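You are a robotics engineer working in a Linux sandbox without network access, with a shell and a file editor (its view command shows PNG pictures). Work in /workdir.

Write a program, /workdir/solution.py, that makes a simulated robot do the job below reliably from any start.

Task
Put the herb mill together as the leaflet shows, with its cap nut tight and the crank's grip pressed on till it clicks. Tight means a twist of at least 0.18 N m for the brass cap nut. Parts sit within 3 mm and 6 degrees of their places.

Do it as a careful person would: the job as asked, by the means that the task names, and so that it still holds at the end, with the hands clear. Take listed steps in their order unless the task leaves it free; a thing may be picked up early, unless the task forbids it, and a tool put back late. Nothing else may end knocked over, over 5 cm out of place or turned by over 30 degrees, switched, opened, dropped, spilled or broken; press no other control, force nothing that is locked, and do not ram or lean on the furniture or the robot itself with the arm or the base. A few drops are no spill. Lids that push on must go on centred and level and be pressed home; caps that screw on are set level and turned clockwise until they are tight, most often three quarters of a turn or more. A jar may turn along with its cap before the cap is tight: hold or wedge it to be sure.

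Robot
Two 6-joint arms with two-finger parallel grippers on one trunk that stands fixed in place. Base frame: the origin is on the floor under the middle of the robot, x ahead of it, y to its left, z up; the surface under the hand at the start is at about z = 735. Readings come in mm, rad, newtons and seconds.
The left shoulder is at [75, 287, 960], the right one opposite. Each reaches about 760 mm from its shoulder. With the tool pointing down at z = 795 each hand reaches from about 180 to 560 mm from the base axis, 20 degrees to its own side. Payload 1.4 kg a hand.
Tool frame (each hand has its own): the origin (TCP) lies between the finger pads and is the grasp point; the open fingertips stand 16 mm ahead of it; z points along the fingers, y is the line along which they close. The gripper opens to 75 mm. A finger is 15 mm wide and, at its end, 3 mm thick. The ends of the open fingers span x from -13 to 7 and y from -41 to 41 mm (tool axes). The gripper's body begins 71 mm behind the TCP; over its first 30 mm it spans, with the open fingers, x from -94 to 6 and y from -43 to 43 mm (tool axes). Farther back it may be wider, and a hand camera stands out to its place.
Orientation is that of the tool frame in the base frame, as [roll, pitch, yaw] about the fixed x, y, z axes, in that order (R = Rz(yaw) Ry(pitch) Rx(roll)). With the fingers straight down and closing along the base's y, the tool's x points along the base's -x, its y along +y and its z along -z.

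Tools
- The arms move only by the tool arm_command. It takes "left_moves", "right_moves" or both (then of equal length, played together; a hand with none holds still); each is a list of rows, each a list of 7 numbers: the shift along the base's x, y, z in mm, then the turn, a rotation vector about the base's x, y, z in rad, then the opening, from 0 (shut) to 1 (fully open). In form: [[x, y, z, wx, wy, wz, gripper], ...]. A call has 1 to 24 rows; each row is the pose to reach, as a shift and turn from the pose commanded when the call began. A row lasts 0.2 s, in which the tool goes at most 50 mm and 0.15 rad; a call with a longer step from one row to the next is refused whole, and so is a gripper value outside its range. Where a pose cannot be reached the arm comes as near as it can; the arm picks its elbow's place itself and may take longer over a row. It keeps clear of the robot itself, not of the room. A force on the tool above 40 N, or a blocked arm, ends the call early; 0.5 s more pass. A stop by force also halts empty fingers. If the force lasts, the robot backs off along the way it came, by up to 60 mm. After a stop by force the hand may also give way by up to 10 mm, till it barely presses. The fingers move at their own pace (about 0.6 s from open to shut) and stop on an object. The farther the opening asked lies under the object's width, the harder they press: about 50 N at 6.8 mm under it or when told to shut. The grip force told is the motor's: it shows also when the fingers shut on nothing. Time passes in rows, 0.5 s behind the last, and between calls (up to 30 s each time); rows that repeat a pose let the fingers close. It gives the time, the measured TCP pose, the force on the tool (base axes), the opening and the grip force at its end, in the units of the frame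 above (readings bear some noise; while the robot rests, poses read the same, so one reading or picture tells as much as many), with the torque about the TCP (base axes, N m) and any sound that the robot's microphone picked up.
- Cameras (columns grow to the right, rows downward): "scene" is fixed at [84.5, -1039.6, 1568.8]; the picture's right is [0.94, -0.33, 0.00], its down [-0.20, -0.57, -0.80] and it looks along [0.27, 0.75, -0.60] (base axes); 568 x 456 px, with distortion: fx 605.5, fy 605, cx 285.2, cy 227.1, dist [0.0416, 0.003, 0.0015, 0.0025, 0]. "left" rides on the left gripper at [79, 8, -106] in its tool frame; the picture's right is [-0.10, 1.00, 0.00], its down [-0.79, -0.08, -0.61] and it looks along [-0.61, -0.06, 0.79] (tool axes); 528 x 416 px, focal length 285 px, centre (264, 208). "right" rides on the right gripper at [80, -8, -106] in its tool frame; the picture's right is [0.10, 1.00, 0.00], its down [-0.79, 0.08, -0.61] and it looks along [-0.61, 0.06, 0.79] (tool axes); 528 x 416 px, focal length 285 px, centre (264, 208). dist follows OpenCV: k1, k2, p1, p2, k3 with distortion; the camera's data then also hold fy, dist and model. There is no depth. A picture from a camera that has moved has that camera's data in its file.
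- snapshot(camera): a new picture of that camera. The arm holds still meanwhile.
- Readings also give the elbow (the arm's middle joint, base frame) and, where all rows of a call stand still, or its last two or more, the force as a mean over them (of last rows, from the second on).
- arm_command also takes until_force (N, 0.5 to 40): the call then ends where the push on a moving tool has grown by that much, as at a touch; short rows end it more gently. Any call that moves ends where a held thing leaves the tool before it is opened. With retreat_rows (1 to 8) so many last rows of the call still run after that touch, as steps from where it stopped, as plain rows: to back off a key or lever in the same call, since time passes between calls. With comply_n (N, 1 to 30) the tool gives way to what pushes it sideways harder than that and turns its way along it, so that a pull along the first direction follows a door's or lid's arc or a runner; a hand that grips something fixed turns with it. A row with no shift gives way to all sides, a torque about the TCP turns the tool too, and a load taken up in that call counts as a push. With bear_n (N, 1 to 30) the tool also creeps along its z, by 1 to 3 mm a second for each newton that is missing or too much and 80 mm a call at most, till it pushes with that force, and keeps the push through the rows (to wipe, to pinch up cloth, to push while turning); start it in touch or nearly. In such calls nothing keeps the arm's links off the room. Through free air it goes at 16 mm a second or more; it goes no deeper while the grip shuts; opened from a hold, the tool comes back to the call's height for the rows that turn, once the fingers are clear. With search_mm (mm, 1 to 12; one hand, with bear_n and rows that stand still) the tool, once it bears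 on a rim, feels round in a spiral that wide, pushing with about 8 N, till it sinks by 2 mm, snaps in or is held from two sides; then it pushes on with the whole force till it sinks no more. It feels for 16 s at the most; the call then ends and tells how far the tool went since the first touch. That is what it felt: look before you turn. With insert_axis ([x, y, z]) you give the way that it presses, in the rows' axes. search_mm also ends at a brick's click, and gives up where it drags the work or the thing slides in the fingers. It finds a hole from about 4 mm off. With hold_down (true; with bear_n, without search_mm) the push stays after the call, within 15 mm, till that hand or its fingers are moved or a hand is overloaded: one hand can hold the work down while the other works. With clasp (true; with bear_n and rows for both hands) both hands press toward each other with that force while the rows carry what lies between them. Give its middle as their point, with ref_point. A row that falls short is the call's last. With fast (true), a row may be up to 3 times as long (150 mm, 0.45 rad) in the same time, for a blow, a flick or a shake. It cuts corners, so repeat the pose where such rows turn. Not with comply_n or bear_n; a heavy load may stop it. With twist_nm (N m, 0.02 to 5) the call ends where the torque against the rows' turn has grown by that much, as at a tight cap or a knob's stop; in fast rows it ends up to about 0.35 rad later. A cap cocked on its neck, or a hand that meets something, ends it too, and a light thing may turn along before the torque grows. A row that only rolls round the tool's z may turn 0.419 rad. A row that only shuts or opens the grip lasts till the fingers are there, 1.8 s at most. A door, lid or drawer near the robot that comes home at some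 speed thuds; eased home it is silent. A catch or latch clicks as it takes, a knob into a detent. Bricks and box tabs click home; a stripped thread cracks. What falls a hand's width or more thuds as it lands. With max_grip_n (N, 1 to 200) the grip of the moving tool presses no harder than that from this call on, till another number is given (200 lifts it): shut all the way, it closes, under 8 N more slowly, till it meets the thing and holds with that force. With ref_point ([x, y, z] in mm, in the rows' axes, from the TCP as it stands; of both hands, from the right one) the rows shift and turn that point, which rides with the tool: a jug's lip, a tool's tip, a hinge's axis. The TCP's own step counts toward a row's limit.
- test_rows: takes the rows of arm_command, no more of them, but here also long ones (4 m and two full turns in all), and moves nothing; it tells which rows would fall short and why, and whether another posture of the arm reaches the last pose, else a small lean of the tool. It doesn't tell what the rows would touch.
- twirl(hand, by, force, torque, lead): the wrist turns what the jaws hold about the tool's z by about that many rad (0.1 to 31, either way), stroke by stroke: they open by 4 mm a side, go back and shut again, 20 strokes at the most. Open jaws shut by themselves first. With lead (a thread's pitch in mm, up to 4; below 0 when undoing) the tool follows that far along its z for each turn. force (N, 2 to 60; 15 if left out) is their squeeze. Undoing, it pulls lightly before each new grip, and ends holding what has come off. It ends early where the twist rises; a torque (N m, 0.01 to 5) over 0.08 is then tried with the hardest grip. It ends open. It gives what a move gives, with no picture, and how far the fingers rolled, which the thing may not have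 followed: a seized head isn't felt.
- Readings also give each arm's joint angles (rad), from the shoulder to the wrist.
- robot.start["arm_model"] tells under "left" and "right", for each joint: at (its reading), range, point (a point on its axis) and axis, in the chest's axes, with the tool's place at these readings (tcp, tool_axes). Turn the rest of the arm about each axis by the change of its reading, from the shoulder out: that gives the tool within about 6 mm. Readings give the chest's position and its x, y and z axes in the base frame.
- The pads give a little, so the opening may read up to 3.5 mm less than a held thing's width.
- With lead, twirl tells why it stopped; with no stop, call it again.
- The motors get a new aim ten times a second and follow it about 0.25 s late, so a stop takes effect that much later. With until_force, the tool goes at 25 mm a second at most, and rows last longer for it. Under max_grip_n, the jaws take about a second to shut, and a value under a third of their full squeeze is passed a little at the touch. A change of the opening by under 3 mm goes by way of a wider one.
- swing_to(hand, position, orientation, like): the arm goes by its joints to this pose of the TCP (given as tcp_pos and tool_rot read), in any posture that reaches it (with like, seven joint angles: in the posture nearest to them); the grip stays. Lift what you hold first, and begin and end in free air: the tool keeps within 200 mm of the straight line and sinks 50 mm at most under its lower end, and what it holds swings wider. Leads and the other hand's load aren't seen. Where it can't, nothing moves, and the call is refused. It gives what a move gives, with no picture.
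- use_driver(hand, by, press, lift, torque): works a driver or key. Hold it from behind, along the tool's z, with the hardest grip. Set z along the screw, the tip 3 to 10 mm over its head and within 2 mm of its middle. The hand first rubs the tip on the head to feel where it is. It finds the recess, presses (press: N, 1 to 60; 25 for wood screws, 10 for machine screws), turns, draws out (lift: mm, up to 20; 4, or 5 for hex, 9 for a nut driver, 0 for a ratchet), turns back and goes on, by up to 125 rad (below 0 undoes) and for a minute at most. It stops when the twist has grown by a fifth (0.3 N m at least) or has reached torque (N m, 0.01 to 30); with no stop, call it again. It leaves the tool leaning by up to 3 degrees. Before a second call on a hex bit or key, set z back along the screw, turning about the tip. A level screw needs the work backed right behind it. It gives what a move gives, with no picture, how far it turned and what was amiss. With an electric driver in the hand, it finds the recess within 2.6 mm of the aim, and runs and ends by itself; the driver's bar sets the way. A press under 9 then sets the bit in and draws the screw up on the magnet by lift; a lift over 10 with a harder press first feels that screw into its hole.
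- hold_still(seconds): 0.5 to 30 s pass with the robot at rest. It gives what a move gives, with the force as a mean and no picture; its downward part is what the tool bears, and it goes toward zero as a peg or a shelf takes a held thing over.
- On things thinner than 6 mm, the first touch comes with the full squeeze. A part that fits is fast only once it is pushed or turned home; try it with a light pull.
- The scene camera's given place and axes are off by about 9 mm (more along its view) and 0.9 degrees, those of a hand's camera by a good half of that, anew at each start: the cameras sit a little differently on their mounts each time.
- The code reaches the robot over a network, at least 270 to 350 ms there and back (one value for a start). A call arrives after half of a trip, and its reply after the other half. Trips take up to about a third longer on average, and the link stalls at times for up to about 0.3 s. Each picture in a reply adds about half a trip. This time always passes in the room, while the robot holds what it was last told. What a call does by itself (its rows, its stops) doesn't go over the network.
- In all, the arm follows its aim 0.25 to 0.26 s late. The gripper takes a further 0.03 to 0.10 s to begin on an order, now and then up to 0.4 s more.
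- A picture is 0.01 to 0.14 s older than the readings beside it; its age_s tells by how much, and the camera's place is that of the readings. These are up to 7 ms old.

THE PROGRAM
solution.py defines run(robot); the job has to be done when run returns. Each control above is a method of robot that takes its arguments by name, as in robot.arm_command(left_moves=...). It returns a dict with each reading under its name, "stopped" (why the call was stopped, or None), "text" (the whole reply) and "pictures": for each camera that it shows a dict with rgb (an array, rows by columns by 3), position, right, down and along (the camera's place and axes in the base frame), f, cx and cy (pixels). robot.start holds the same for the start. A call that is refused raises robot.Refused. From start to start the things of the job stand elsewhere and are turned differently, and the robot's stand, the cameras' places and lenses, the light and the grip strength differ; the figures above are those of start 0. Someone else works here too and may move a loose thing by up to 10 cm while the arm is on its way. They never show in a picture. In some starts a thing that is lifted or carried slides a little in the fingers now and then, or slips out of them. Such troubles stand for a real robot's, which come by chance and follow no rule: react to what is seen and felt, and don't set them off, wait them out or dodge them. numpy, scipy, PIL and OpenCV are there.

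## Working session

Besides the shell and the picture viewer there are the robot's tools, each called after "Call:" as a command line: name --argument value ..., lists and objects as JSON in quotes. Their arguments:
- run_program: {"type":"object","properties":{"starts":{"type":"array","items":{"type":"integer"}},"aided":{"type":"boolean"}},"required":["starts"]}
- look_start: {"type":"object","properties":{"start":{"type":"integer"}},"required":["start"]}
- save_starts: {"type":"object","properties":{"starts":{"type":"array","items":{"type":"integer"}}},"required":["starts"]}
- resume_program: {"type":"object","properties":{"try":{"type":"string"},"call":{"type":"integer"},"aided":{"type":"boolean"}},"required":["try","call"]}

Start 0 reads:
t: 0.0
left_tcp_pos: [260.0, 80.7, 984.0]
left_tool_rot: [-3.133, 0.0, 3.135]
left_force: [-0.5, -0.1, 0.5]
left_moment: [-0.01, -0.01, -0.01]
left_opening: 75.0
left_gripper_force: 0.0
left_joint angles: [0.73, 0.208, 0.0, 1.58, 1.349, 1.564, 0.723]
left_elbow: [113.5, 251.1, 1218.6]
right_tcp_pos: [296.0, -153.2, 982.8]
right_tool_rot: [3.135, -0.002, -3.14]
right_force: [0.4, -0.5, -1.1]
right_moment: [-0.01, 0.0, 0.04]
right_opening: 75.1
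right_gripper_force: 0.0
right_joint angles: [0.48, 0.166, 0.0, 1.634, 1.34, 1.564, 0.478]
right_elbow: [115.4, -272.4, 1218.1]
chest position: [-0.1, -0.1, 959.9]
chest axes: [[1.0, -0.0004, 0.0], [0.0004, 1.0, 0.0], [0.0, 0.0, 1.0]]
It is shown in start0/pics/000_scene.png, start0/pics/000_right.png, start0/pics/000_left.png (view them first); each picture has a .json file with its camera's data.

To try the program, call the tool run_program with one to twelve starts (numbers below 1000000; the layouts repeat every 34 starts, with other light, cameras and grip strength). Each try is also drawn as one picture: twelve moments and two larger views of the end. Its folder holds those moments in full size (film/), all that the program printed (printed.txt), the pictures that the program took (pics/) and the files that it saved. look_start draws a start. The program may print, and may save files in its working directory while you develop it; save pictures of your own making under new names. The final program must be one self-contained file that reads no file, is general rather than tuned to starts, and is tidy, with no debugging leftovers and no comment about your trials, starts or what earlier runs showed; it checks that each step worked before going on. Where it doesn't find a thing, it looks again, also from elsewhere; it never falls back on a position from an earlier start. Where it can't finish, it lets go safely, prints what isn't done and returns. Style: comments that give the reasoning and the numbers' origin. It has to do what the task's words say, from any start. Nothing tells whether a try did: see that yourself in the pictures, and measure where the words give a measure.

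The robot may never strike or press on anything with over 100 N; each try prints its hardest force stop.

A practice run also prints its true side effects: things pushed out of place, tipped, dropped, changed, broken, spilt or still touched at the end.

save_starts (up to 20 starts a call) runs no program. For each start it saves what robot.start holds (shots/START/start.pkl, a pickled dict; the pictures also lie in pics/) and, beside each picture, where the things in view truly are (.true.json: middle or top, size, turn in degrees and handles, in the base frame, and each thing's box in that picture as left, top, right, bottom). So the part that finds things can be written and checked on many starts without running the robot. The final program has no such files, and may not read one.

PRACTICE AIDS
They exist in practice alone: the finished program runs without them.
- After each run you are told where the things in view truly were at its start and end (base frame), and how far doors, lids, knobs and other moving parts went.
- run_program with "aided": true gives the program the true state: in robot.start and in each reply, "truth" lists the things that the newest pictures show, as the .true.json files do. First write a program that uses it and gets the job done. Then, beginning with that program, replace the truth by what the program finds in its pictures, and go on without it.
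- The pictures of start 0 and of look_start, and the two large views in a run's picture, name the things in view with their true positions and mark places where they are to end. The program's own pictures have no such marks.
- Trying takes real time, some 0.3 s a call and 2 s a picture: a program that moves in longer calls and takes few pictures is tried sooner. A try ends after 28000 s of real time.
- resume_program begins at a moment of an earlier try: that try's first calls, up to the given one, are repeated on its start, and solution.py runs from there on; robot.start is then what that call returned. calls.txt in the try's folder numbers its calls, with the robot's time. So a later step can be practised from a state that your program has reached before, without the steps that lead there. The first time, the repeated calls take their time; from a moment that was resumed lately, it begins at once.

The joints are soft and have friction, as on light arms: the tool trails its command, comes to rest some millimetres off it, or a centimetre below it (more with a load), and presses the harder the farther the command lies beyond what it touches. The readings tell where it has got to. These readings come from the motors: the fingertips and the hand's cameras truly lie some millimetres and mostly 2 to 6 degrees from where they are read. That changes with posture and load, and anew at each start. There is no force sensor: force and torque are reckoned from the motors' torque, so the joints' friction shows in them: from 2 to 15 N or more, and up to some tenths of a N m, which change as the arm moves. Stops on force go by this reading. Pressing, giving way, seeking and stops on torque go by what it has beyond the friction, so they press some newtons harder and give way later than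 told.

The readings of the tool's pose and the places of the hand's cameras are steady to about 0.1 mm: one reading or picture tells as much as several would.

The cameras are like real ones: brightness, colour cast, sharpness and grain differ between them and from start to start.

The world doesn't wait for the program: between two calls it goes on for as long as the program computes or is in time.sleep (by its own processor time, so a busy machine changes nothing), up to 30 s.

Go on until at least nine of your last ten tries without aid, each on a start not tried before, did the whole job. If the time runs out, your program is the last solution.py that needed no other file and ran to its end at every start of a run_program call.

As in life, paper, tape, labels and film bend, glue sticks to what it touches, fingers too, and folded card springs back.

```bash
cd /workdir; ls -laR . | head -50; for f in start0/pics/*.json; do echo $f; cat $f; echo; done; nproc; free -g; python3 --version
```

```text
.:
total 16
drwxr-xr-x  4 agent agent 4096 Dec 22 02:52 .
drwxr-xr-x 22 root  root  4096 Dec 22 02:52 ..
drwxr-xr-x  2 agent agent 4096 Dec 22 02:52 pics
drwxr-xr-x  3 agent agent 4096 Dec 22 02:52 start0

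./pics:
total 8
drwxr-xr-x 2 agent agent 4096 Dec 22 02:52 .
drwxr-xr-x 4 agent agent 4096 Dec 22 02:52 ..

./start0:
total 12
drwxr-xr-x 3 agent agent 4096 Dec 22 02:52 .
drwxr-xr-x 4 agent agent 4096 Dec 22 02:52 ..
drwxr-xr-x 2 agent agent 4096 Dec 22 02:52 pics

./start0/pics:
total 860
drwxr-xr-x 2 agent agent   4096 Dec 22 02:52 .
drwxr-xr-x 3 agent agent   4096 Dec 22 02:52 ..
-rw-r--r-- 1 agent agent    197 Jan  1  1970 000_left.json
-rw-r--r-- 1 agent agent 268538 Jan  1  1970 000_left.png
-rw-r--r-- 1 agent agent    196 Jan  1  1970 000_right.json
-rw-r--r-- 1 agent agent 243653 Jan  1  1970 000_right.png
-rw-r--r-- 1 agent agent    273 Jan  1  1970 000_scene.json
-rw-r--r-- 1 agent agent 343843 Jan  1  1970 000_scene.png
start0/pics/000_left.json
{"position": [180.4, 89.4, 1089.7], "right": [0.1045, 0.9944, -0.0103], "down": [0.7879, -0.0764, 0.6109], "along": [0.6068, -0.0719, -0.7916], "f": 285.0, "cx": 264.0, "cy": 208.0, "age_s": 0.117}
start0/pics/000_right.json
{"position": [217.2, -160.0, 1089.8], "right": [-0.0992, 0.9951, 0.006], "down": [0.7887, 0.0749, 0.6102], "along": [0.6067, 0.0653, -0.7922], "f": 285.0, "cx": 264.0, "cy": 208.0, "age_s": 0.102}
start0/pics/000_scene.json
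{"position": [84.5, -1039.6, 1568.8], "right": [0.9426, -0.3339, 0.0], "down": [-0.2019, -0.5701, -0.7964], "along": [0.2659, 0.7507, -0.6048], "f": 605.5, "cx": 285.2, "cy": 227.1, "fy": 605.0, "dist": [0.0416, 0.003, 0.0015, 0.0025, 0], "model": "radial", "age_s": 0.109}
2
               total        used        free      shared  buff/cache   available
Mem:               3           0           3           0           0           3
Swap:              0           0           0
Python 3.13.15
```

View /workdir/start0/pics/000_scene.png

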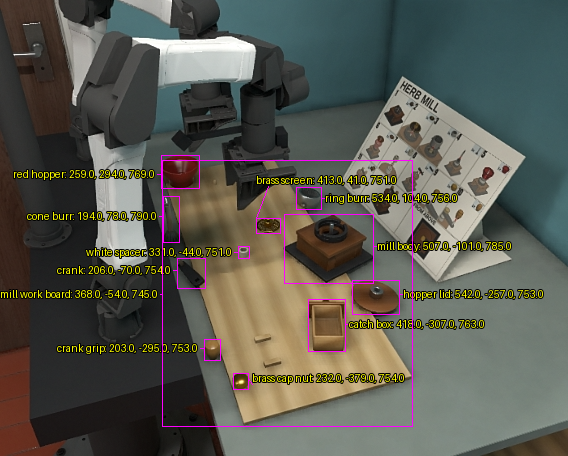

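View /workdir/start0/pics/000_right.png

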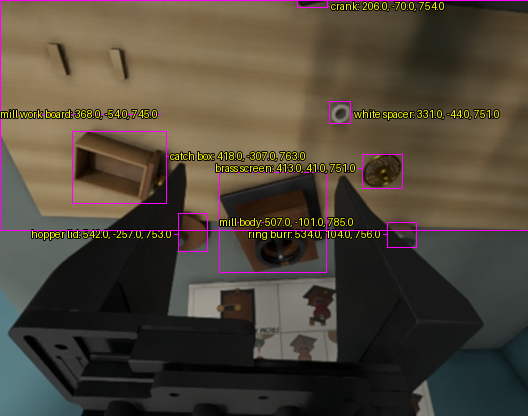

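View /workdir/start0/pics/000_left.png

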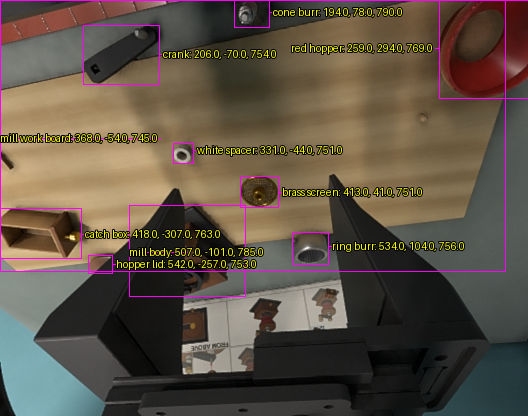

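Call:
save_starts --starts '[0,1,2,3,4,5,6,7,8,9,10,11,12,13,14,15,16,17,18,19]'

```text
shots/0: start.pkl, pics/000_scene.true.json, pics/000_right.true.json, pics/000_left.true.json
shots/1: start.pkl, pics/000_scene.true.json, pics/000_right.true.json, pics/000_left.true.json
shots/2: start.pkl, pics/000_scene.true.json, pics/000_right.true.json, pics/000_left.true.json
shots/3: start.pkl, pics/000_scene.true.json, pics/000_right.true.json, pics/000_left.true.json
shots/4: start.pkl, pics/000_scene.true.json, pics/000_right.true.json, pics/000_left.true.json
shots/5: start.pkl, pics/000_scene.true.json, pics/000_right.true.json, pics/000_left.true.json
shots/6: start.pkl, pics/000_scene.true.json, pics/000_right.true.json, pics/000_left.true.json
shots/7: start.pkl, pics/000_scene.true.json, pics/000_right.true.json, pics/000_left.true.json
shots/8: start.pkl, pics/000_scene.true.json, pics/000_right.true.json, pics/000_left.true.json
shots/9: start.pkl, pics/000_scene.true.json, pics/000_right.true.json, pics/000_left.true.json
shots/10: start.pkl, pics/000_scene.true.json, pics/000_right.true.json, pics/000_left.true.json
shots/11: start.pkl, pics/000_scene.true.json, pics/000_right.true.json, pics/000_left.true.json
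shots/12: start.pkl, pics/000_scene.true.json, pics/000_right.true.json, pics/000_left.true.json
shots/13: start.pkl, pics/000_scene.true.json, pics/000_right.true.json, pics/000_left.true.json
shots/14: start.pkl, pics/000_scene.true.json, pics/000_right.true.json, pics/000_left.true.json
shots/15: start.pkl, pics/000_scene.true.json, pics/000_right.true.json, pics/000_left.true.json
shots/16: start.pkl, pics/000_scene.true.json, pics/000_right.true.json, pics/000_left.true.json
shots/17: start.pkl, pics/000_scene.true.json, pics/000_right.true.json, pics/000_left.true.json
shots/18: start.pkl, pics/000_scene.true.json, pics/000_right.true.json, pics/000_left.true.json
shots/19: start.pkl, pics/000_scene.true.json, pics/000_right.true.json, pics/000_left.true.json
```

```bash
cd /workdir; ls -R shots | head -30; cat shots/0/pics/*scene*.true.json; python3 -c "
import pickle
d=pickle.load(open('shots/0/start.pkl','rb'))
for k,v in d.items():
    if k!='pictures': print(k,':',v)
print({k:{a:(b if a!='rgb' else b.shape) for a,b in v.items()} for k,v in d['pictures'].items()})
"; pip list 2>/dev/null; which gcc g++ cc clang
```

```text
shots:
0
1
10
11
12
13
14
15
16
17
18
19
2
3
4
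5
6
7
8
9

shots/0:
pics
start.pkl

shots/0/pics:
000_left.json
000_left.png
000_left.true.json
{"time_s": 0.0, "things": [{"name": "mill body", "centre": [507.0, -101.0, 785.0], "size": [140.0, 140.0, 84.0], "yaw": -160.0, "tilt": 3, "foot_top_z": [738.0, 831.0], "box": [284, 214, 373, 283]}, {"name": "brass screen", "centre": [413.0, 41.0, 751.0], "size": [55.0, 55.0, 14.0], "yaw": -24.0, "tilt": 0, "foot_top_z": [744.0, 758.0], "box": [256, 218, 280, 233]}, {"name": "ring burr", "centre": [534.0, 104.0, 756.0], "size": [69.0, 56.0, 30.0], "yaw": 50.0, "tilt": 13, "foot_top_z": [731.0, 780.0], "box": [296, 187, 321, 209]}, {"name": "cone burr", "centre": [194.0, 78.0, 790.0], "size": [34.0, 33.0, 111.0], "yaw": 3.0, "tilt": 0, "foot_top_z": [735.0, 846.0], "box": [163, 196, 179, 242]}, {"name": "red hopper", "centre": [259.0, 294.0, 769.0], "size": [94.0, 94.0, 51.0], "yaw": -44.0, "tilt": 0, "foot_top_z": [744.0, 795.0], "box": [161, 155, 199, 188]}, {"name": "hopper lid", "centre": [542.0, -257.0, 753.0], "size": [95.0, 95.0, 25.0], "yaw": 173.0, "tilt": 8, "foot_top_z": [733.0, 773.0], "box": [352, 280, 399, 314]}, {"name": "white spacer", "centre": [331.0, -44.0, 751.0], "size": [22.0, 22.0, 14.0], "yaw": 172.0, "tilt": 0, "foot_top_z": [744.0, 758.0], "box": [238, 246, 249, 258]}, {"name": "crank", "centre": [206.0, -70.0, 754.0], "size": [90.0, 24.0, 26.0], "yaw": 106.0, "tilt": 19, "foot_top_z": [734.0, 774.0], "box": [177, 258, 205, 288]}, {"name": "catch box", "centre": [418.0, -307.0, 763.0], "size": [68.0, 107.0, 39.0], "yaw": 161.0, "tilt": 0, "foot_top_z": [744.0, 783.0], "box": [308, 299, 345, 351]}, {"name": "brass cap nut", "centre": [232.0, -379.0, 754.0], "size": [27.0, 27.0, 20.0], "yaw": -122.0, "tilt": 0, "foot_top_z": [744.0, 763.0], "box": [233,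 373, 248, 389]}, {"name": "crank grip", "centre": [203.0, -295.0, 753.0], "size": [28.0, 28.0, 35.0], "yaw": 56.0, "tilt": 0, "foot_top_z": [735.0, 770.0], "box": [204, 339, 220, 360]}, {"name": "mill work board", "centre": [368.0, -54.0, 745.0], "size": [800.0, 300.0, 20.0], "yaw": -90.0, "tilt": 0, "foot_top_z": [735.0, 755.0], "box": [162, 160, 412, 426]}]}stopped : None
text : t: 0.0
left_tcp_pos: [260.0, 80.7, 984.0]
left_tool_rot: [-3.133, 0.0, 3.135]
left_force: [-0.5, -0.1, 0.5]
left_moment: [-0.01, -0.01, -0.01]
left_opening: 75.0
left_gripper_force: 0.0
left_joint angles: [0.73, 0.208, 0.0, 1.58, 1.349, 1.564, 0.723]
left_elbow: [113.5, 251.1, 1218.6]
right_tcp_pos: [296.0, -153.2, 982.8]
right_tool_rot: [3.135, -0.002, -3.14]
right_force: [0.4, -0.5, -1.1]
right_moment: [-0.01, 0.0, 0.04]
right_opening: 75.1
right_gripper_force: 0.0
right_joint angles: [0.48, 0.166, 0.0, 1.634, 1.34, 1.564, 0.478]
right_elbow: [115.4, -272.4, 1218.1]
chest position: [-0.1, -0.1, 959.9]
chest axes: [[1.0, -0.0004, 0.0], [0.0004, 1.0, 0.0], [0.0, 0.0, 1.0]]
t : 0.0
left_tcp_pos : [260.0, 80.7, 984.0]
left_tool_rot : [-3.133, 0.0, 3.135]
left_force : [-0.5, -0.1, 0.5]
left_moment : [-0.01, -0.01, -0.01]
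left_opening : 75.0
left_gripper_force : 0.0
left_joint angles : [0.73, 0.208, 0.0, 1.58, 1.349, 1.564, 0.723]
left_elbow : [113.5, 251.1, 1218.6]
right_tcp_pos : [296.0, -153.2, 982.8]
right_tool_rot : [3.135, -0.002, -3.14]
right_force : [0.4, -0.5, -1.1]
right_moment : [-0.01, 0.0, 0.04]
right_opening : 75.1
right_gripper_force : 0.0
right_joint angles : [0.48, 0.166, 0.0, 1.634, 1.34, 1.564, 0.478]
right_elbow : [115.4, -272.4, 1218.1]
chest position : [-0.1, -0.1, 959.9]
chest axes : [[1.0, -0.0004, 0.0], [0.0004, 1.0, 0.0], [0.0, 0.0, 1.0]]
arm_model : {'left': {'at': [0.72867, 0.20822, 0.0, 1.57865, 1.34914, 1.56329, 0.72257], 'range': [[-2.58309, 3.01942], [-1.53589, 2.05949], [0.0, 0.0], [0.03491, 3.05433], [-1.53589, 1.53589], [0.03491, 3.10669], [-2.05949, 2.05949]], 'point': [[60.0, 300.0, -40.9], [74.9, 286.7, 0.0], [74.9, 286.7, 0.0], [115.6, 250.3, 258.3], [303.7, 82.4, 264.4], [333.5, 55.8, 190.6], [304.0, 81.8, 155.1]], 'axis': [[0.0, 0.0, -1.0], [0.6659, 0.746, 0.0], [0.0, 0.0, 0.0], [0.6659, 0.746, 0.0], [0.6659, 0.746, 0.0], [0.746, -0.6659, 0.0055], [0.0009, 0.0093, 1.0]], 'slides': [False, False, False, False, False, False, False], 'tcp': [259.9, 80.9, 24.1], 'tool_axes': [[-1.0, 0.0062, 0.0008], [0.0062, 0.9999, -0.0093], [-0.0009, -0.0093, -1.0]]}, 'right': {'at': [0.48031, 0.16616, 0.0, 1.6338, 1.33989, 1.56416, 0.4777], 'range': [[-2.58309, 3.01942], [-1.53589, 2.05949], [0.0, 0.0], [0.03491, 3.05433], [-1.53589, 1.53589], [0.03491, 3.10669], [-2.05949, 2.05949]], 'point': [[60.0, -300.0, -40.9], [77.7, -290.7, 0.0], [77.7, -290.7, 0.0], [116.4, -270.6, 260.4], [340.1, -154.0, 263.2], [375.3, -135.7, 189.2], [340.2, -153.7, 153.9]], 'axis': [[0.0, 0.0, 1.0], [-0.4621, 0.8868, 0.0], [0.0, 0.0, 0.0], [-0.4621, 0.8868, 0.0], [-0.4621, 0.8868, 0.0],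 [-0.8868, -0.4621, -0.0018], [-0.0015, 0.0067, -1.0]], 'slides': [False, False, False, False, False, False, False], 'tcp': [296.0, -153.0, 22.9], 'tool_axes': [[-1.0, -0.0027, 0.0015], [-0.0027, 1.0, 0.0067], [-0.0015, 0.0067, -1.0]]}}
{'scene': {'position': array([   84.5, -1039.6,  1568.8]), 'right': array([ 0.9426, -0.3339,  0.    ]), 'down': array([-0.2019, -0.5701, -0.7964]), 'along': array([ 0.2659,  0.7507, -0.6048]), 'f': 605.5, 'cx': 285.2, 'cy': 227.1, 'fy': 605.0, 'dist': array([0.0416, 0.003 , 0.0015, 0.0025, 0.    ]), 'model': 'radial', 'age_s': 0.109, 'rgb': (456, 568, 3)}, 'right': {'position': array([ 217.2, -160. , 1089.8]), 'right': array([-0.0992,  0.9951,  0.006 ]), 'down': array([0.7887, 0.0749, 0.6102]), 'along': array([ 0.6067,  0.0653, -0.7922]), 'f': 285.0, 'cx': 264.0, 'cy': 208.0, 'age_s': 0.102, 'rgb': (416, 528, 3)}, 'left': {'position': array([ 180.4,   89.4, 1089.7]), 'right': array([ 0.1045,  0.9944, -0.0103]), 'down': array([ 0.7879, -0.0764,  0.6109]), 'along': array([ 0.6068, -0.0719, -0.7916]), 'f': 285.0, 'cx': 264.0, 'cy': 208.0, 'age_s': 0.117, 'rgb': (416, 528, 3)}}which: no gcc in (/usr/local/sbin:/usr/local/bin:/usr/sbin:/usr/bin:/sbin:/bin)
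which: no g++ in (/usr/local/sbin:/usr/local/bin:/usr/sbin:/usr/bin:/sbin:/bin)
which: no cc in (/usr/local/sbin:/usr/local/bin:/usr/sbin:/usr/bin:/sbin:/bin)
which: no clang in (/usr/local/sbin:/usr/local/bin:/usr/sbin:/usr/bin:/sbin:/bin)
```

View /workdir/v/s0.png

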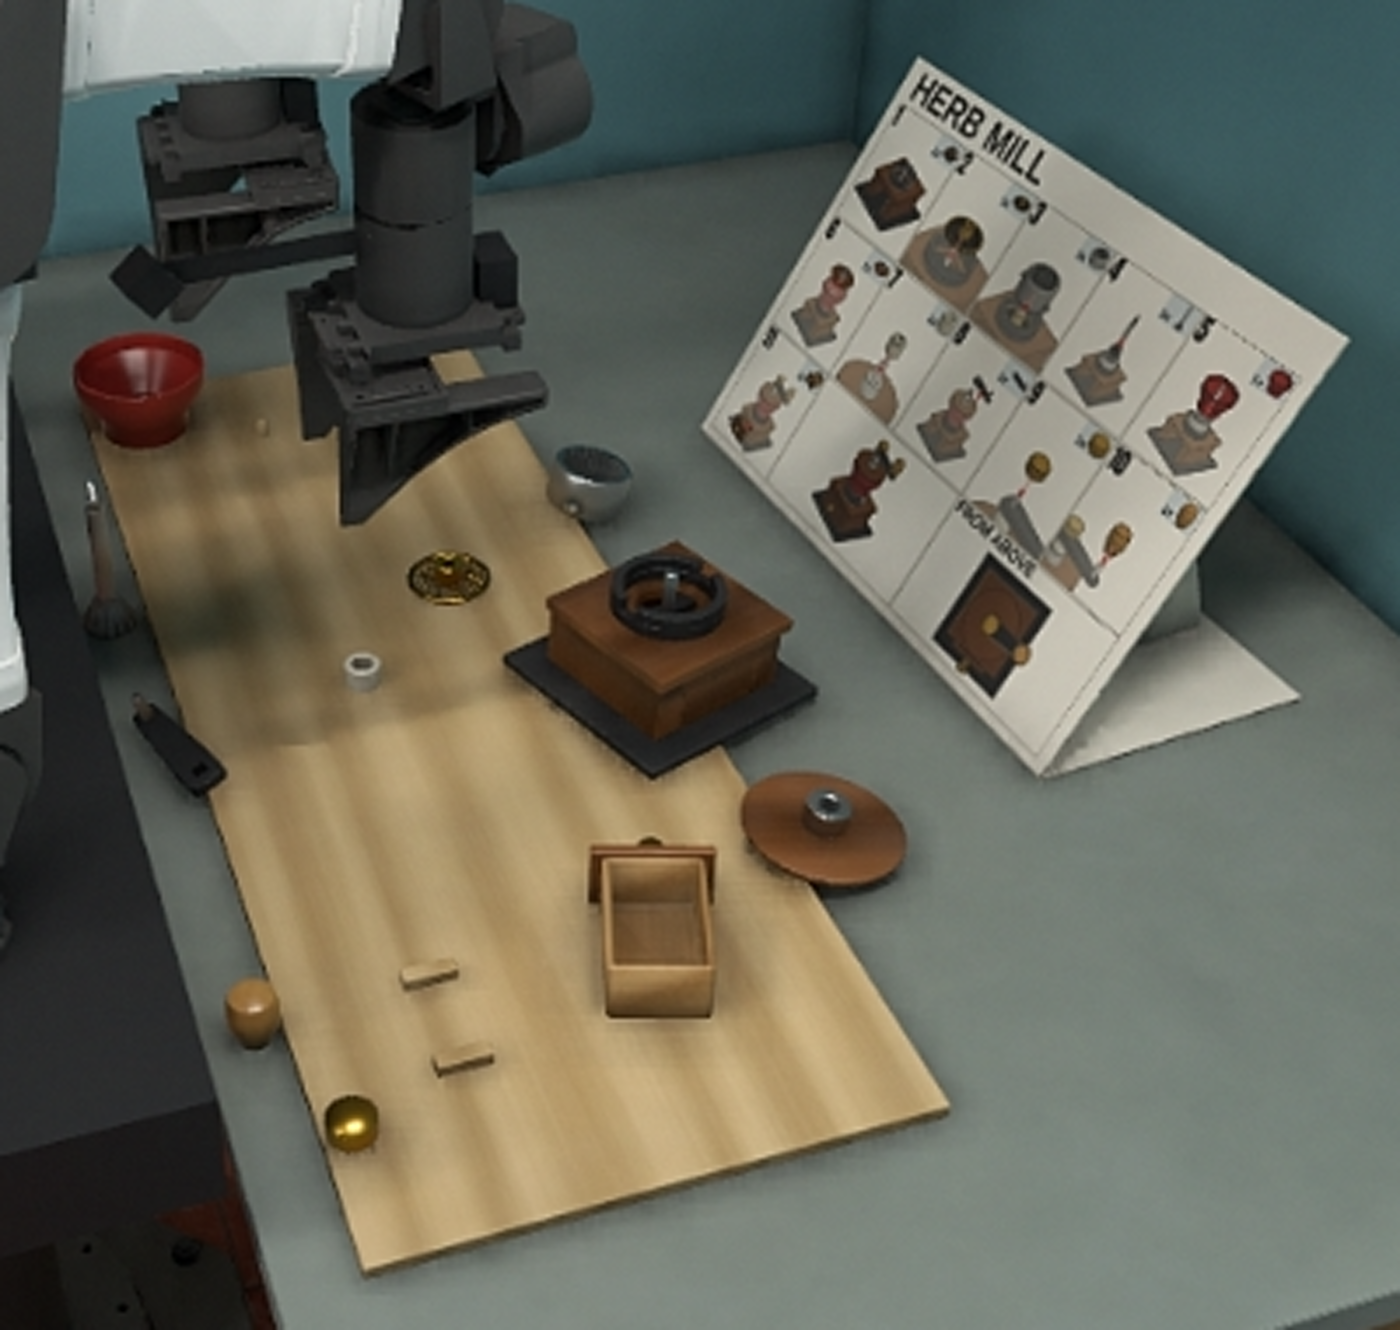

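View /workdir/v/sc0.png

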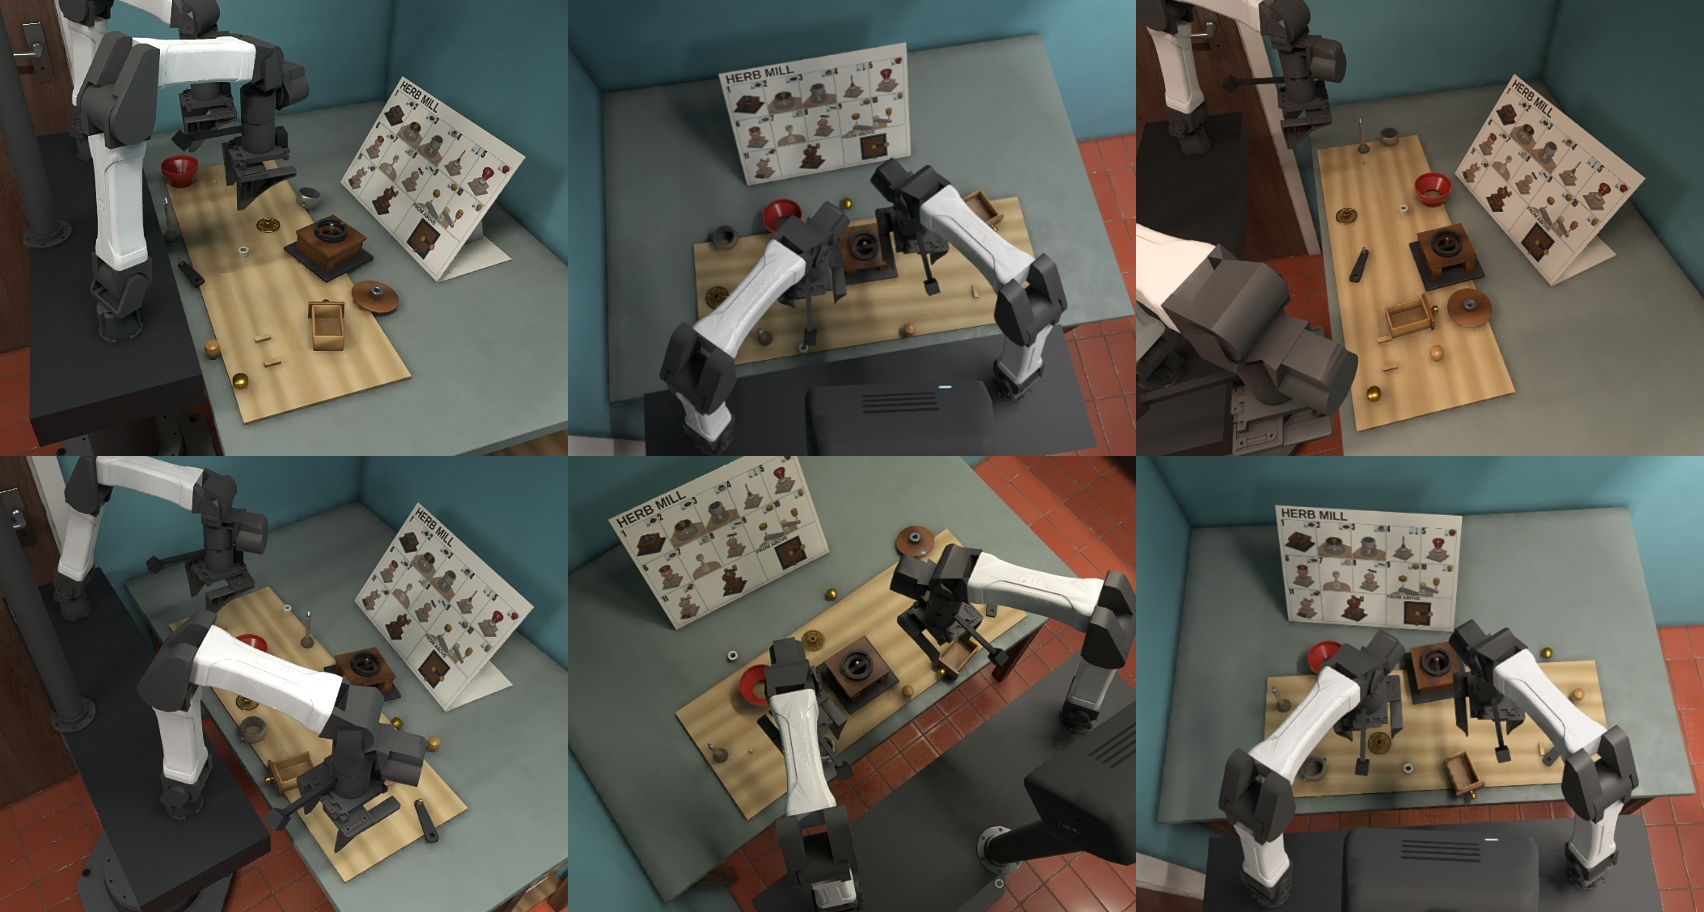

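View /workdir/v/sc6.png

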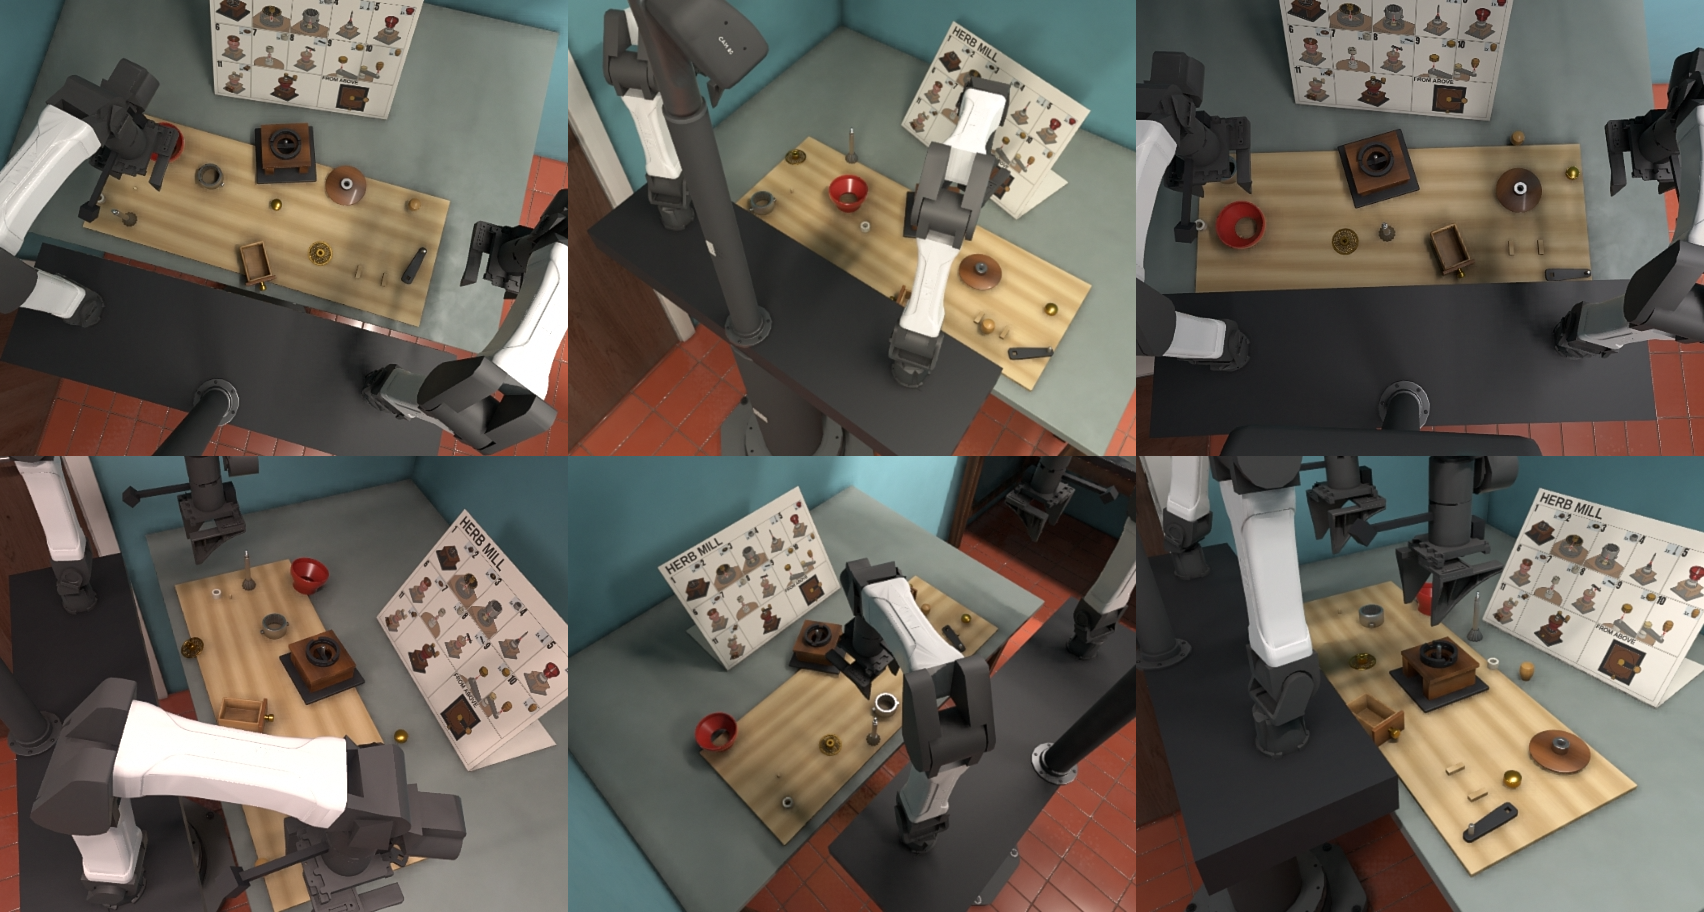

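Call:
save_starts --starts '[20,21,22,23,24,25,26,27,28,29,30,31,32,33,34,35,36,37,38,39]'

```text
shots/20: start.pkl, pics/000_scene.true.json, pics/000_right.true.json, pics/000_left.true.json
shots/21: start.pkl, pics/000_scene.true.json, pics/000_right.true.json, pics/000_left.true.json
shots/22: start.pkl, pics/000_scene.true.json, pics/000_right.true.json, pics/000_left.true.json
shots/23: start.pkl, pics/000_scene.true.json, pics/000_right.true.json, pics/000_left.true.json
shots/24: start.pkl, pics/000_scene.true.json, pics/000_right.true.json, pics/000_left.true.json
shots/25: start.pkl, pics/000_scene.true.json, pics/000_right.true.json, pics/000_left.true.json
shots/26: start.pkl, pics/000_scene.true.json, pics/000_right.true.json, pics/000_left.true.json
shots/27: start.pkl, pics/000_scene.true.json, pics/000_right.true.json, pics/000_left.true.json
shots/28: start.pkl, pics/000_scene.true.json, pics/000_right.true.json, pics/000_left.true.json
shots/29: start.pkl, pics/000_scene.true.json, pics/000_right.true.json, pics/000_left.true.json
shots/30: start.pkl, pics/000_scene.true.json, pics/000_right.true.json, pics/000_left.true.json
shots/31: start.pkl, pics/000_scene.true.json, pics/000_right.true.json, pics/000_left.true.json
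shots/32: start.pkl, pics/000_scene.true.json, pics/000_right.true.json, pics/000_left.true.json
shots/33: start.pkl, pics/000_scene.true.json, pics/000_right.true.json, pics/000_left.true.json
shots/34: start.pkl, pics/000_scene.true.json, pics/000_right.true.json, pics/000_left.true.json
shots/35: start.pkl, pics/000_scene.true.json, pics/000_right.true.json, pics/000_left.true.json
shots/36: start.pkl, pics/000_scene.true.json, pics/000_right.true.json, pics/000_left.true.json
shots/37: start.pkl, pics/000_scene.true.json, pics/000_right.true.json, pics/000_left.true.json
shots/38: start.pkl, pics/000_scene.true.json, pics/000_right.true.json, pics/000_left.true.json
shots/39: start.pkl, pics/000_scene.true.json, pics/000_right.true.json, pics/000_left.true.json
```

```bash
cd /workdir; cat > tab.py <<'E'
import json,glob,pickle,numpy as np
T={}
for s in range(40):
    d={}
    for f in glob.glob(f'shots/{s}/pics/*.true.json'):
        for t in json.load(open(f))['things']: d[t['name']]=t
    T[s]=d
names=sorted({n for d in T.values() for n in d})
print(names)
for n in names:
    print(n, {tuple(d[n]['size']) for d in T.values() if n in d})
    print('  ',' | '.join(f"{s}:{d[n]['centre'][0]:.0f},{d[n]['centre'][1]:.0f},{d[n]['centre'][2]:.0f} y{d[n]['yaw']:.0f}"+(f" t{d[n]['tilt']}" if d[n]['tilt'] else '') for s,d in T.items() if n in d))
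E
python3 tab.py
```

```text
['brass cap nut', 'brass screen', 'catch box', 'cone burr', 'crank', 'crank grip', 'door lever', 'hopper lid', 'mill body', 'mill leaflet', 'mill work board', 'red hopper', 'ring burr', 'white spacer']
brass cap nut {(27.0, 27.0, 20.0)}
   0:232,-379,754 y-122 | 1:554,-44,745 y-3 | 2:394,-375,754 y60 | 3:571,-294,748 y-54 t43 | 4:638,-96,745 y-126 | 5:586,-321,745 y149 | 6:383,-3,754 y-167 | 7:397,-447,754 y-153 | 8:394,-360,754 y101 | 9:598,-156,745 y148 | 10:344,-273,754 y156 | 11:351,-438,754 y2 | 12:328,65,754 y-117 | 13:464,-67,754 y-70 | 14:300,-248,747 y176 t17 | 15:590,-294,754 y14 | 16:524,-99,754 y-24 | 17:659,-207,745 y169 | 18:520,-466,754 y-72 | 19:549,-295,754 y102 | 20:502,23,754 y105 | 21:327,-464,754 y-45 | 22:560,-245,745 y-154 | 23:362,-6,754 y14 | 24:391,-187,754 y34 | 25:414,-465,754 y-169 | 26:281,-329,754 y-28 | 27:646,-394,745 y-89 | 28:447,-345,754 y131 | 29:310,-211,754 y65 | 30:450,-115,754 y147 | 31:440,-455,754 y-157 | 32:389,-294,754 y-105 | 33:250,-145,747 y-167 t18 | 34:232,-379,754 y-122 | 35:554,-44,745 y-3 | 36:394,-375,754 y60 | 37:571,-294,748 y-54 t43 | 38:638,-96,745 y-126 | 39:586,-321,745 y149
brass screen {(55.0, 55.0, 14.0)}
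   0:413,41,751 y-24 | 1:368,291,751 y164 | 2:396,89,751 y61 | 3:313,-66,751 y-35 | 4:565,12,751 y-102 | 5:376,97,751 y8 | 6:300,-128,751 y-48 | 7:430,285,751 y-169 | 8:265,115,751 y169 | 9:256,202,750 y171 t17 | 10:342,260,751 y-94 | 11:292,-32,751 y-135 | 12:296,401,751 y46 | 13:464,238,751 y-175 | 14:372,223,751 y-30 | 15:660,64,742 y-8 | 16:341,-252,751 y179 | 17:455,490,751 y-174 | 18:449,258,751 y-9 | 19:279,-105,751 y-124 | 20:661,143,742 y-85 | 21:285,280,751 y-94 | 22:422,388,751 y-54 | 23:306,61,751 y-148 | 24:304,27,751 y-144 | 25:445,-73,751 y-31 | 26:240,76,751 y2 | 27:255,158,749 y-116 t16 | 28:243,236,751 y48 | 29:443,312,751 y-44 | 30:307,111,751 y14 | 31:646,53,742 y-177 | 32:378,-28,751 y-25 | 33:327,138,751 y-161 | 34:413,41,751 y-24 | 35:368,291,751 y164 | 36:396,89,751 y61 | 37:313,-66,751 y-35 | 38:565,12,751 y-102 | 39:376,97,751 y8
catch box {(68.0, 107.0, 39.0)}
   0:418,-307,763 y161 | 1:465,-360,763 y-68 | 2:498,-237,763 y95 | 3:289,-292,763 y-100 | 4:327,-220,763 y-168 | 5:281,-91,763 y-71 | 6:232,0,763 y-60 | 7:222,-209,763 y-166 | 8:232,-102,763 y-70 | 9:322,-24,763 y64 | 10:526,-199,763 y6 | 11:227,-226,763 y16 | 12:411,-93,763 y-113 | 13:378,-194,763 y-100 | 14:628,-112,761 y178 t11 | 15:448,-340,763 y0 | 16:319,-353,763 y-8 | 17:502,-216,763 y-69 | 18:317,-274,763 y-87 | 19:274,60,763 y-159 | 20:397,-63,763 y3 | 21:248,-247,763 y-162 | 22:245,-22,763 y81 | 23:312,-99,763 y-27 | 24:307,-291,763 y-167 | 25:382,-250,763 y-151 | 26:324,-449,763 y-169 | 27:310,-242,763 y89 | 28:259,-94,763 y96 | 29:472,-247,763 y1 | 30:527,-353,763 y165 | 31:340,-230,763 y-139 | 32:352,-184,763 y-151 | 33:268,-248,763 y-8 | 34:418,-307,763 y161 | 35:465,-360,763 y-68 | 36:498,-237,763 y95 | 37:289,-292,763 y-100 | 38:327,-220,763 y-168 | 39:281,-91,763 y-71
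cone burr {(34.0, 33.0, 111.0)}
   0:194,78,790 y3 | 1:255,193,799 y154 | 2:475,338,799 y8 | 3:533,23,799 y-3 | 4:464,336,799 y-45 | 5:482,322,799 y-16 | 6:263,318,799 y-105 | 7:511,163,799 y139 | 8:279,29,799 y77 | 9:435,353,799 y144 | 10:280,178,799 y-58 | 11:547,-58,790 y-7 | 12:531,328,799 y-153 | 13:363,344,799 y106 | 14:350,357,799 y52 | 15:559,325,799 y159 | 16:391,290,799 y-66 | 17:478,318,799 y-159 | 18:575,150,745 y95 t97 | 19:545,187,799 y140 | 20:480,204,799 y59 | 21:251,-42,799 y-48 | 22:226,212,799 y73 | 23:333,447,799 y-92 | 24:455,350,799 y129 | 25:414,40,799 y138 | 26:190,-25,799 y0 | 27:398,308,799 y-154 | 28:592,248,745 y94 t97 | 29:468,169,799 y70 | 30:302,296,799 y20 | 31:512,276,799 y-152 | 32:348,167,799 y-4 | 33:486,252,799 y59 | 34:194,78,790 y3 | 35:255,193,799 y154 | 36:475,338,799 y8 | 37:533,23,799 y-3 | 38:464,336,799 y-45 | 39:482,322,799 y-16
crank {(90.0, 24.0, 26.0)}
   0:206,-70,754 y106 t19 | 1:248,-399,757 y11 | 2:408,-74,757 y64 | 3:467,-514,757 y71 | 4:391,-393,757 y-46 | 5:337,-309,762 y-46 t8 | 6:329,-341,757 y-16 | 7:282,-456,757 y-51 | 8:184,-335,757 y-89 | 9:466,-347,757 y133 | 10:326,-190,760 y163 t26 | 11:277,-483,757 y-174 | 12:341,-215,764 y75 t19 | 13:570,-287,757 y-103 | 14:461,-266,757 y-75 | 15:344,-365,757 y154 | 16:410,-420,757 y-118 | 17:422,-46,757 y-159 | 18:301,-456,757 y123 | 19:341,-264,765 y149 | 20:358,-161,757 y-159 | 21:306,-362,757 y-11 | 22:294,-242,763 y34 t10 | 23:589,-194,748 y70 | 24:245,-81,748 y-85 | 25:348,-362,757 y28 | 26:200,-353,761 y-69 t10 | 27:399,-411,757 y52 | 28:230,-292,757 y-21 | 29:377,-429,757 y-151 | 30:403,-328,757 y105 | 31:631,-309,753 y150 t6 | 32:438,-257,757 y-95 | 33:284,-392,757 y-35 | 34:206,-70,754 y106 t19 | 35:248,-399,757 y11 | 36:408,-74,757 y64 | 37:467,-514,757 y71 | 38:391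,-393,757 y-46 | 39:337,-309,762 y-46 t8
crank grip {(28.0, 28.0, 35.0)}
   0:203,-295,753 y56 | 1:220,-132,762 y-159 | 2:525,-328,762 y159 | 3:597,-383,753 y-54 | 4:328,-83,762 y-168 | 5:464,-374,762 y105 | 6:462,-307,762 y-162 | 7:276,-360,762 y98 | 8:473,-251,753 y-14 | 9:263,-316,762 y42 | 10:442,-211,762 y72 | 11:547,-231,753 y101 | 12:565,-293,762 y14 | 13:650,-308,753 y-139 | 14:346,-234,762 y-178 | 15:621,-251,753 y50 | 16:531,-420,762 y34 | 17:325,-209,762 y132 | 18:368,-429,762 y-87 | 19:369,-75,762 y62 | 20:327,-298,762 y-165 | 21:535,-299,753 y156 | 22:468,-299,762 y-2 | 23:489,-262,762 y118 | 24:436,-313,762 y46 | 25:563,-430,762 y-174 | 26:419,-167,762 y-145 | 27:487,-322,762 y151 | 28:523,-160,753 y-172 | 29:296,-415,762 y35 | 30:374,-19,762 y79 | 31:391,-98,762 y-148 | 32:573,-506,762 y-166 | 33:433,-366,762 y-73 | 34:203,-295,753 y56 | 35:220,-132,762 y-159 | 36:525,-328,762 y159 | 37:597,-383,753 y-54 | 38:328,-83,762 y-168 | 39:464,-374,762 y105Traceback (most recent call last):
  File "/workdir/tab.py", line 11, in <module>
    print(n, {tuple(d[n]['size']) for d in T.values() if n in d})
                    ~~~~^^^^^^^^
KeyError: 'size'
```

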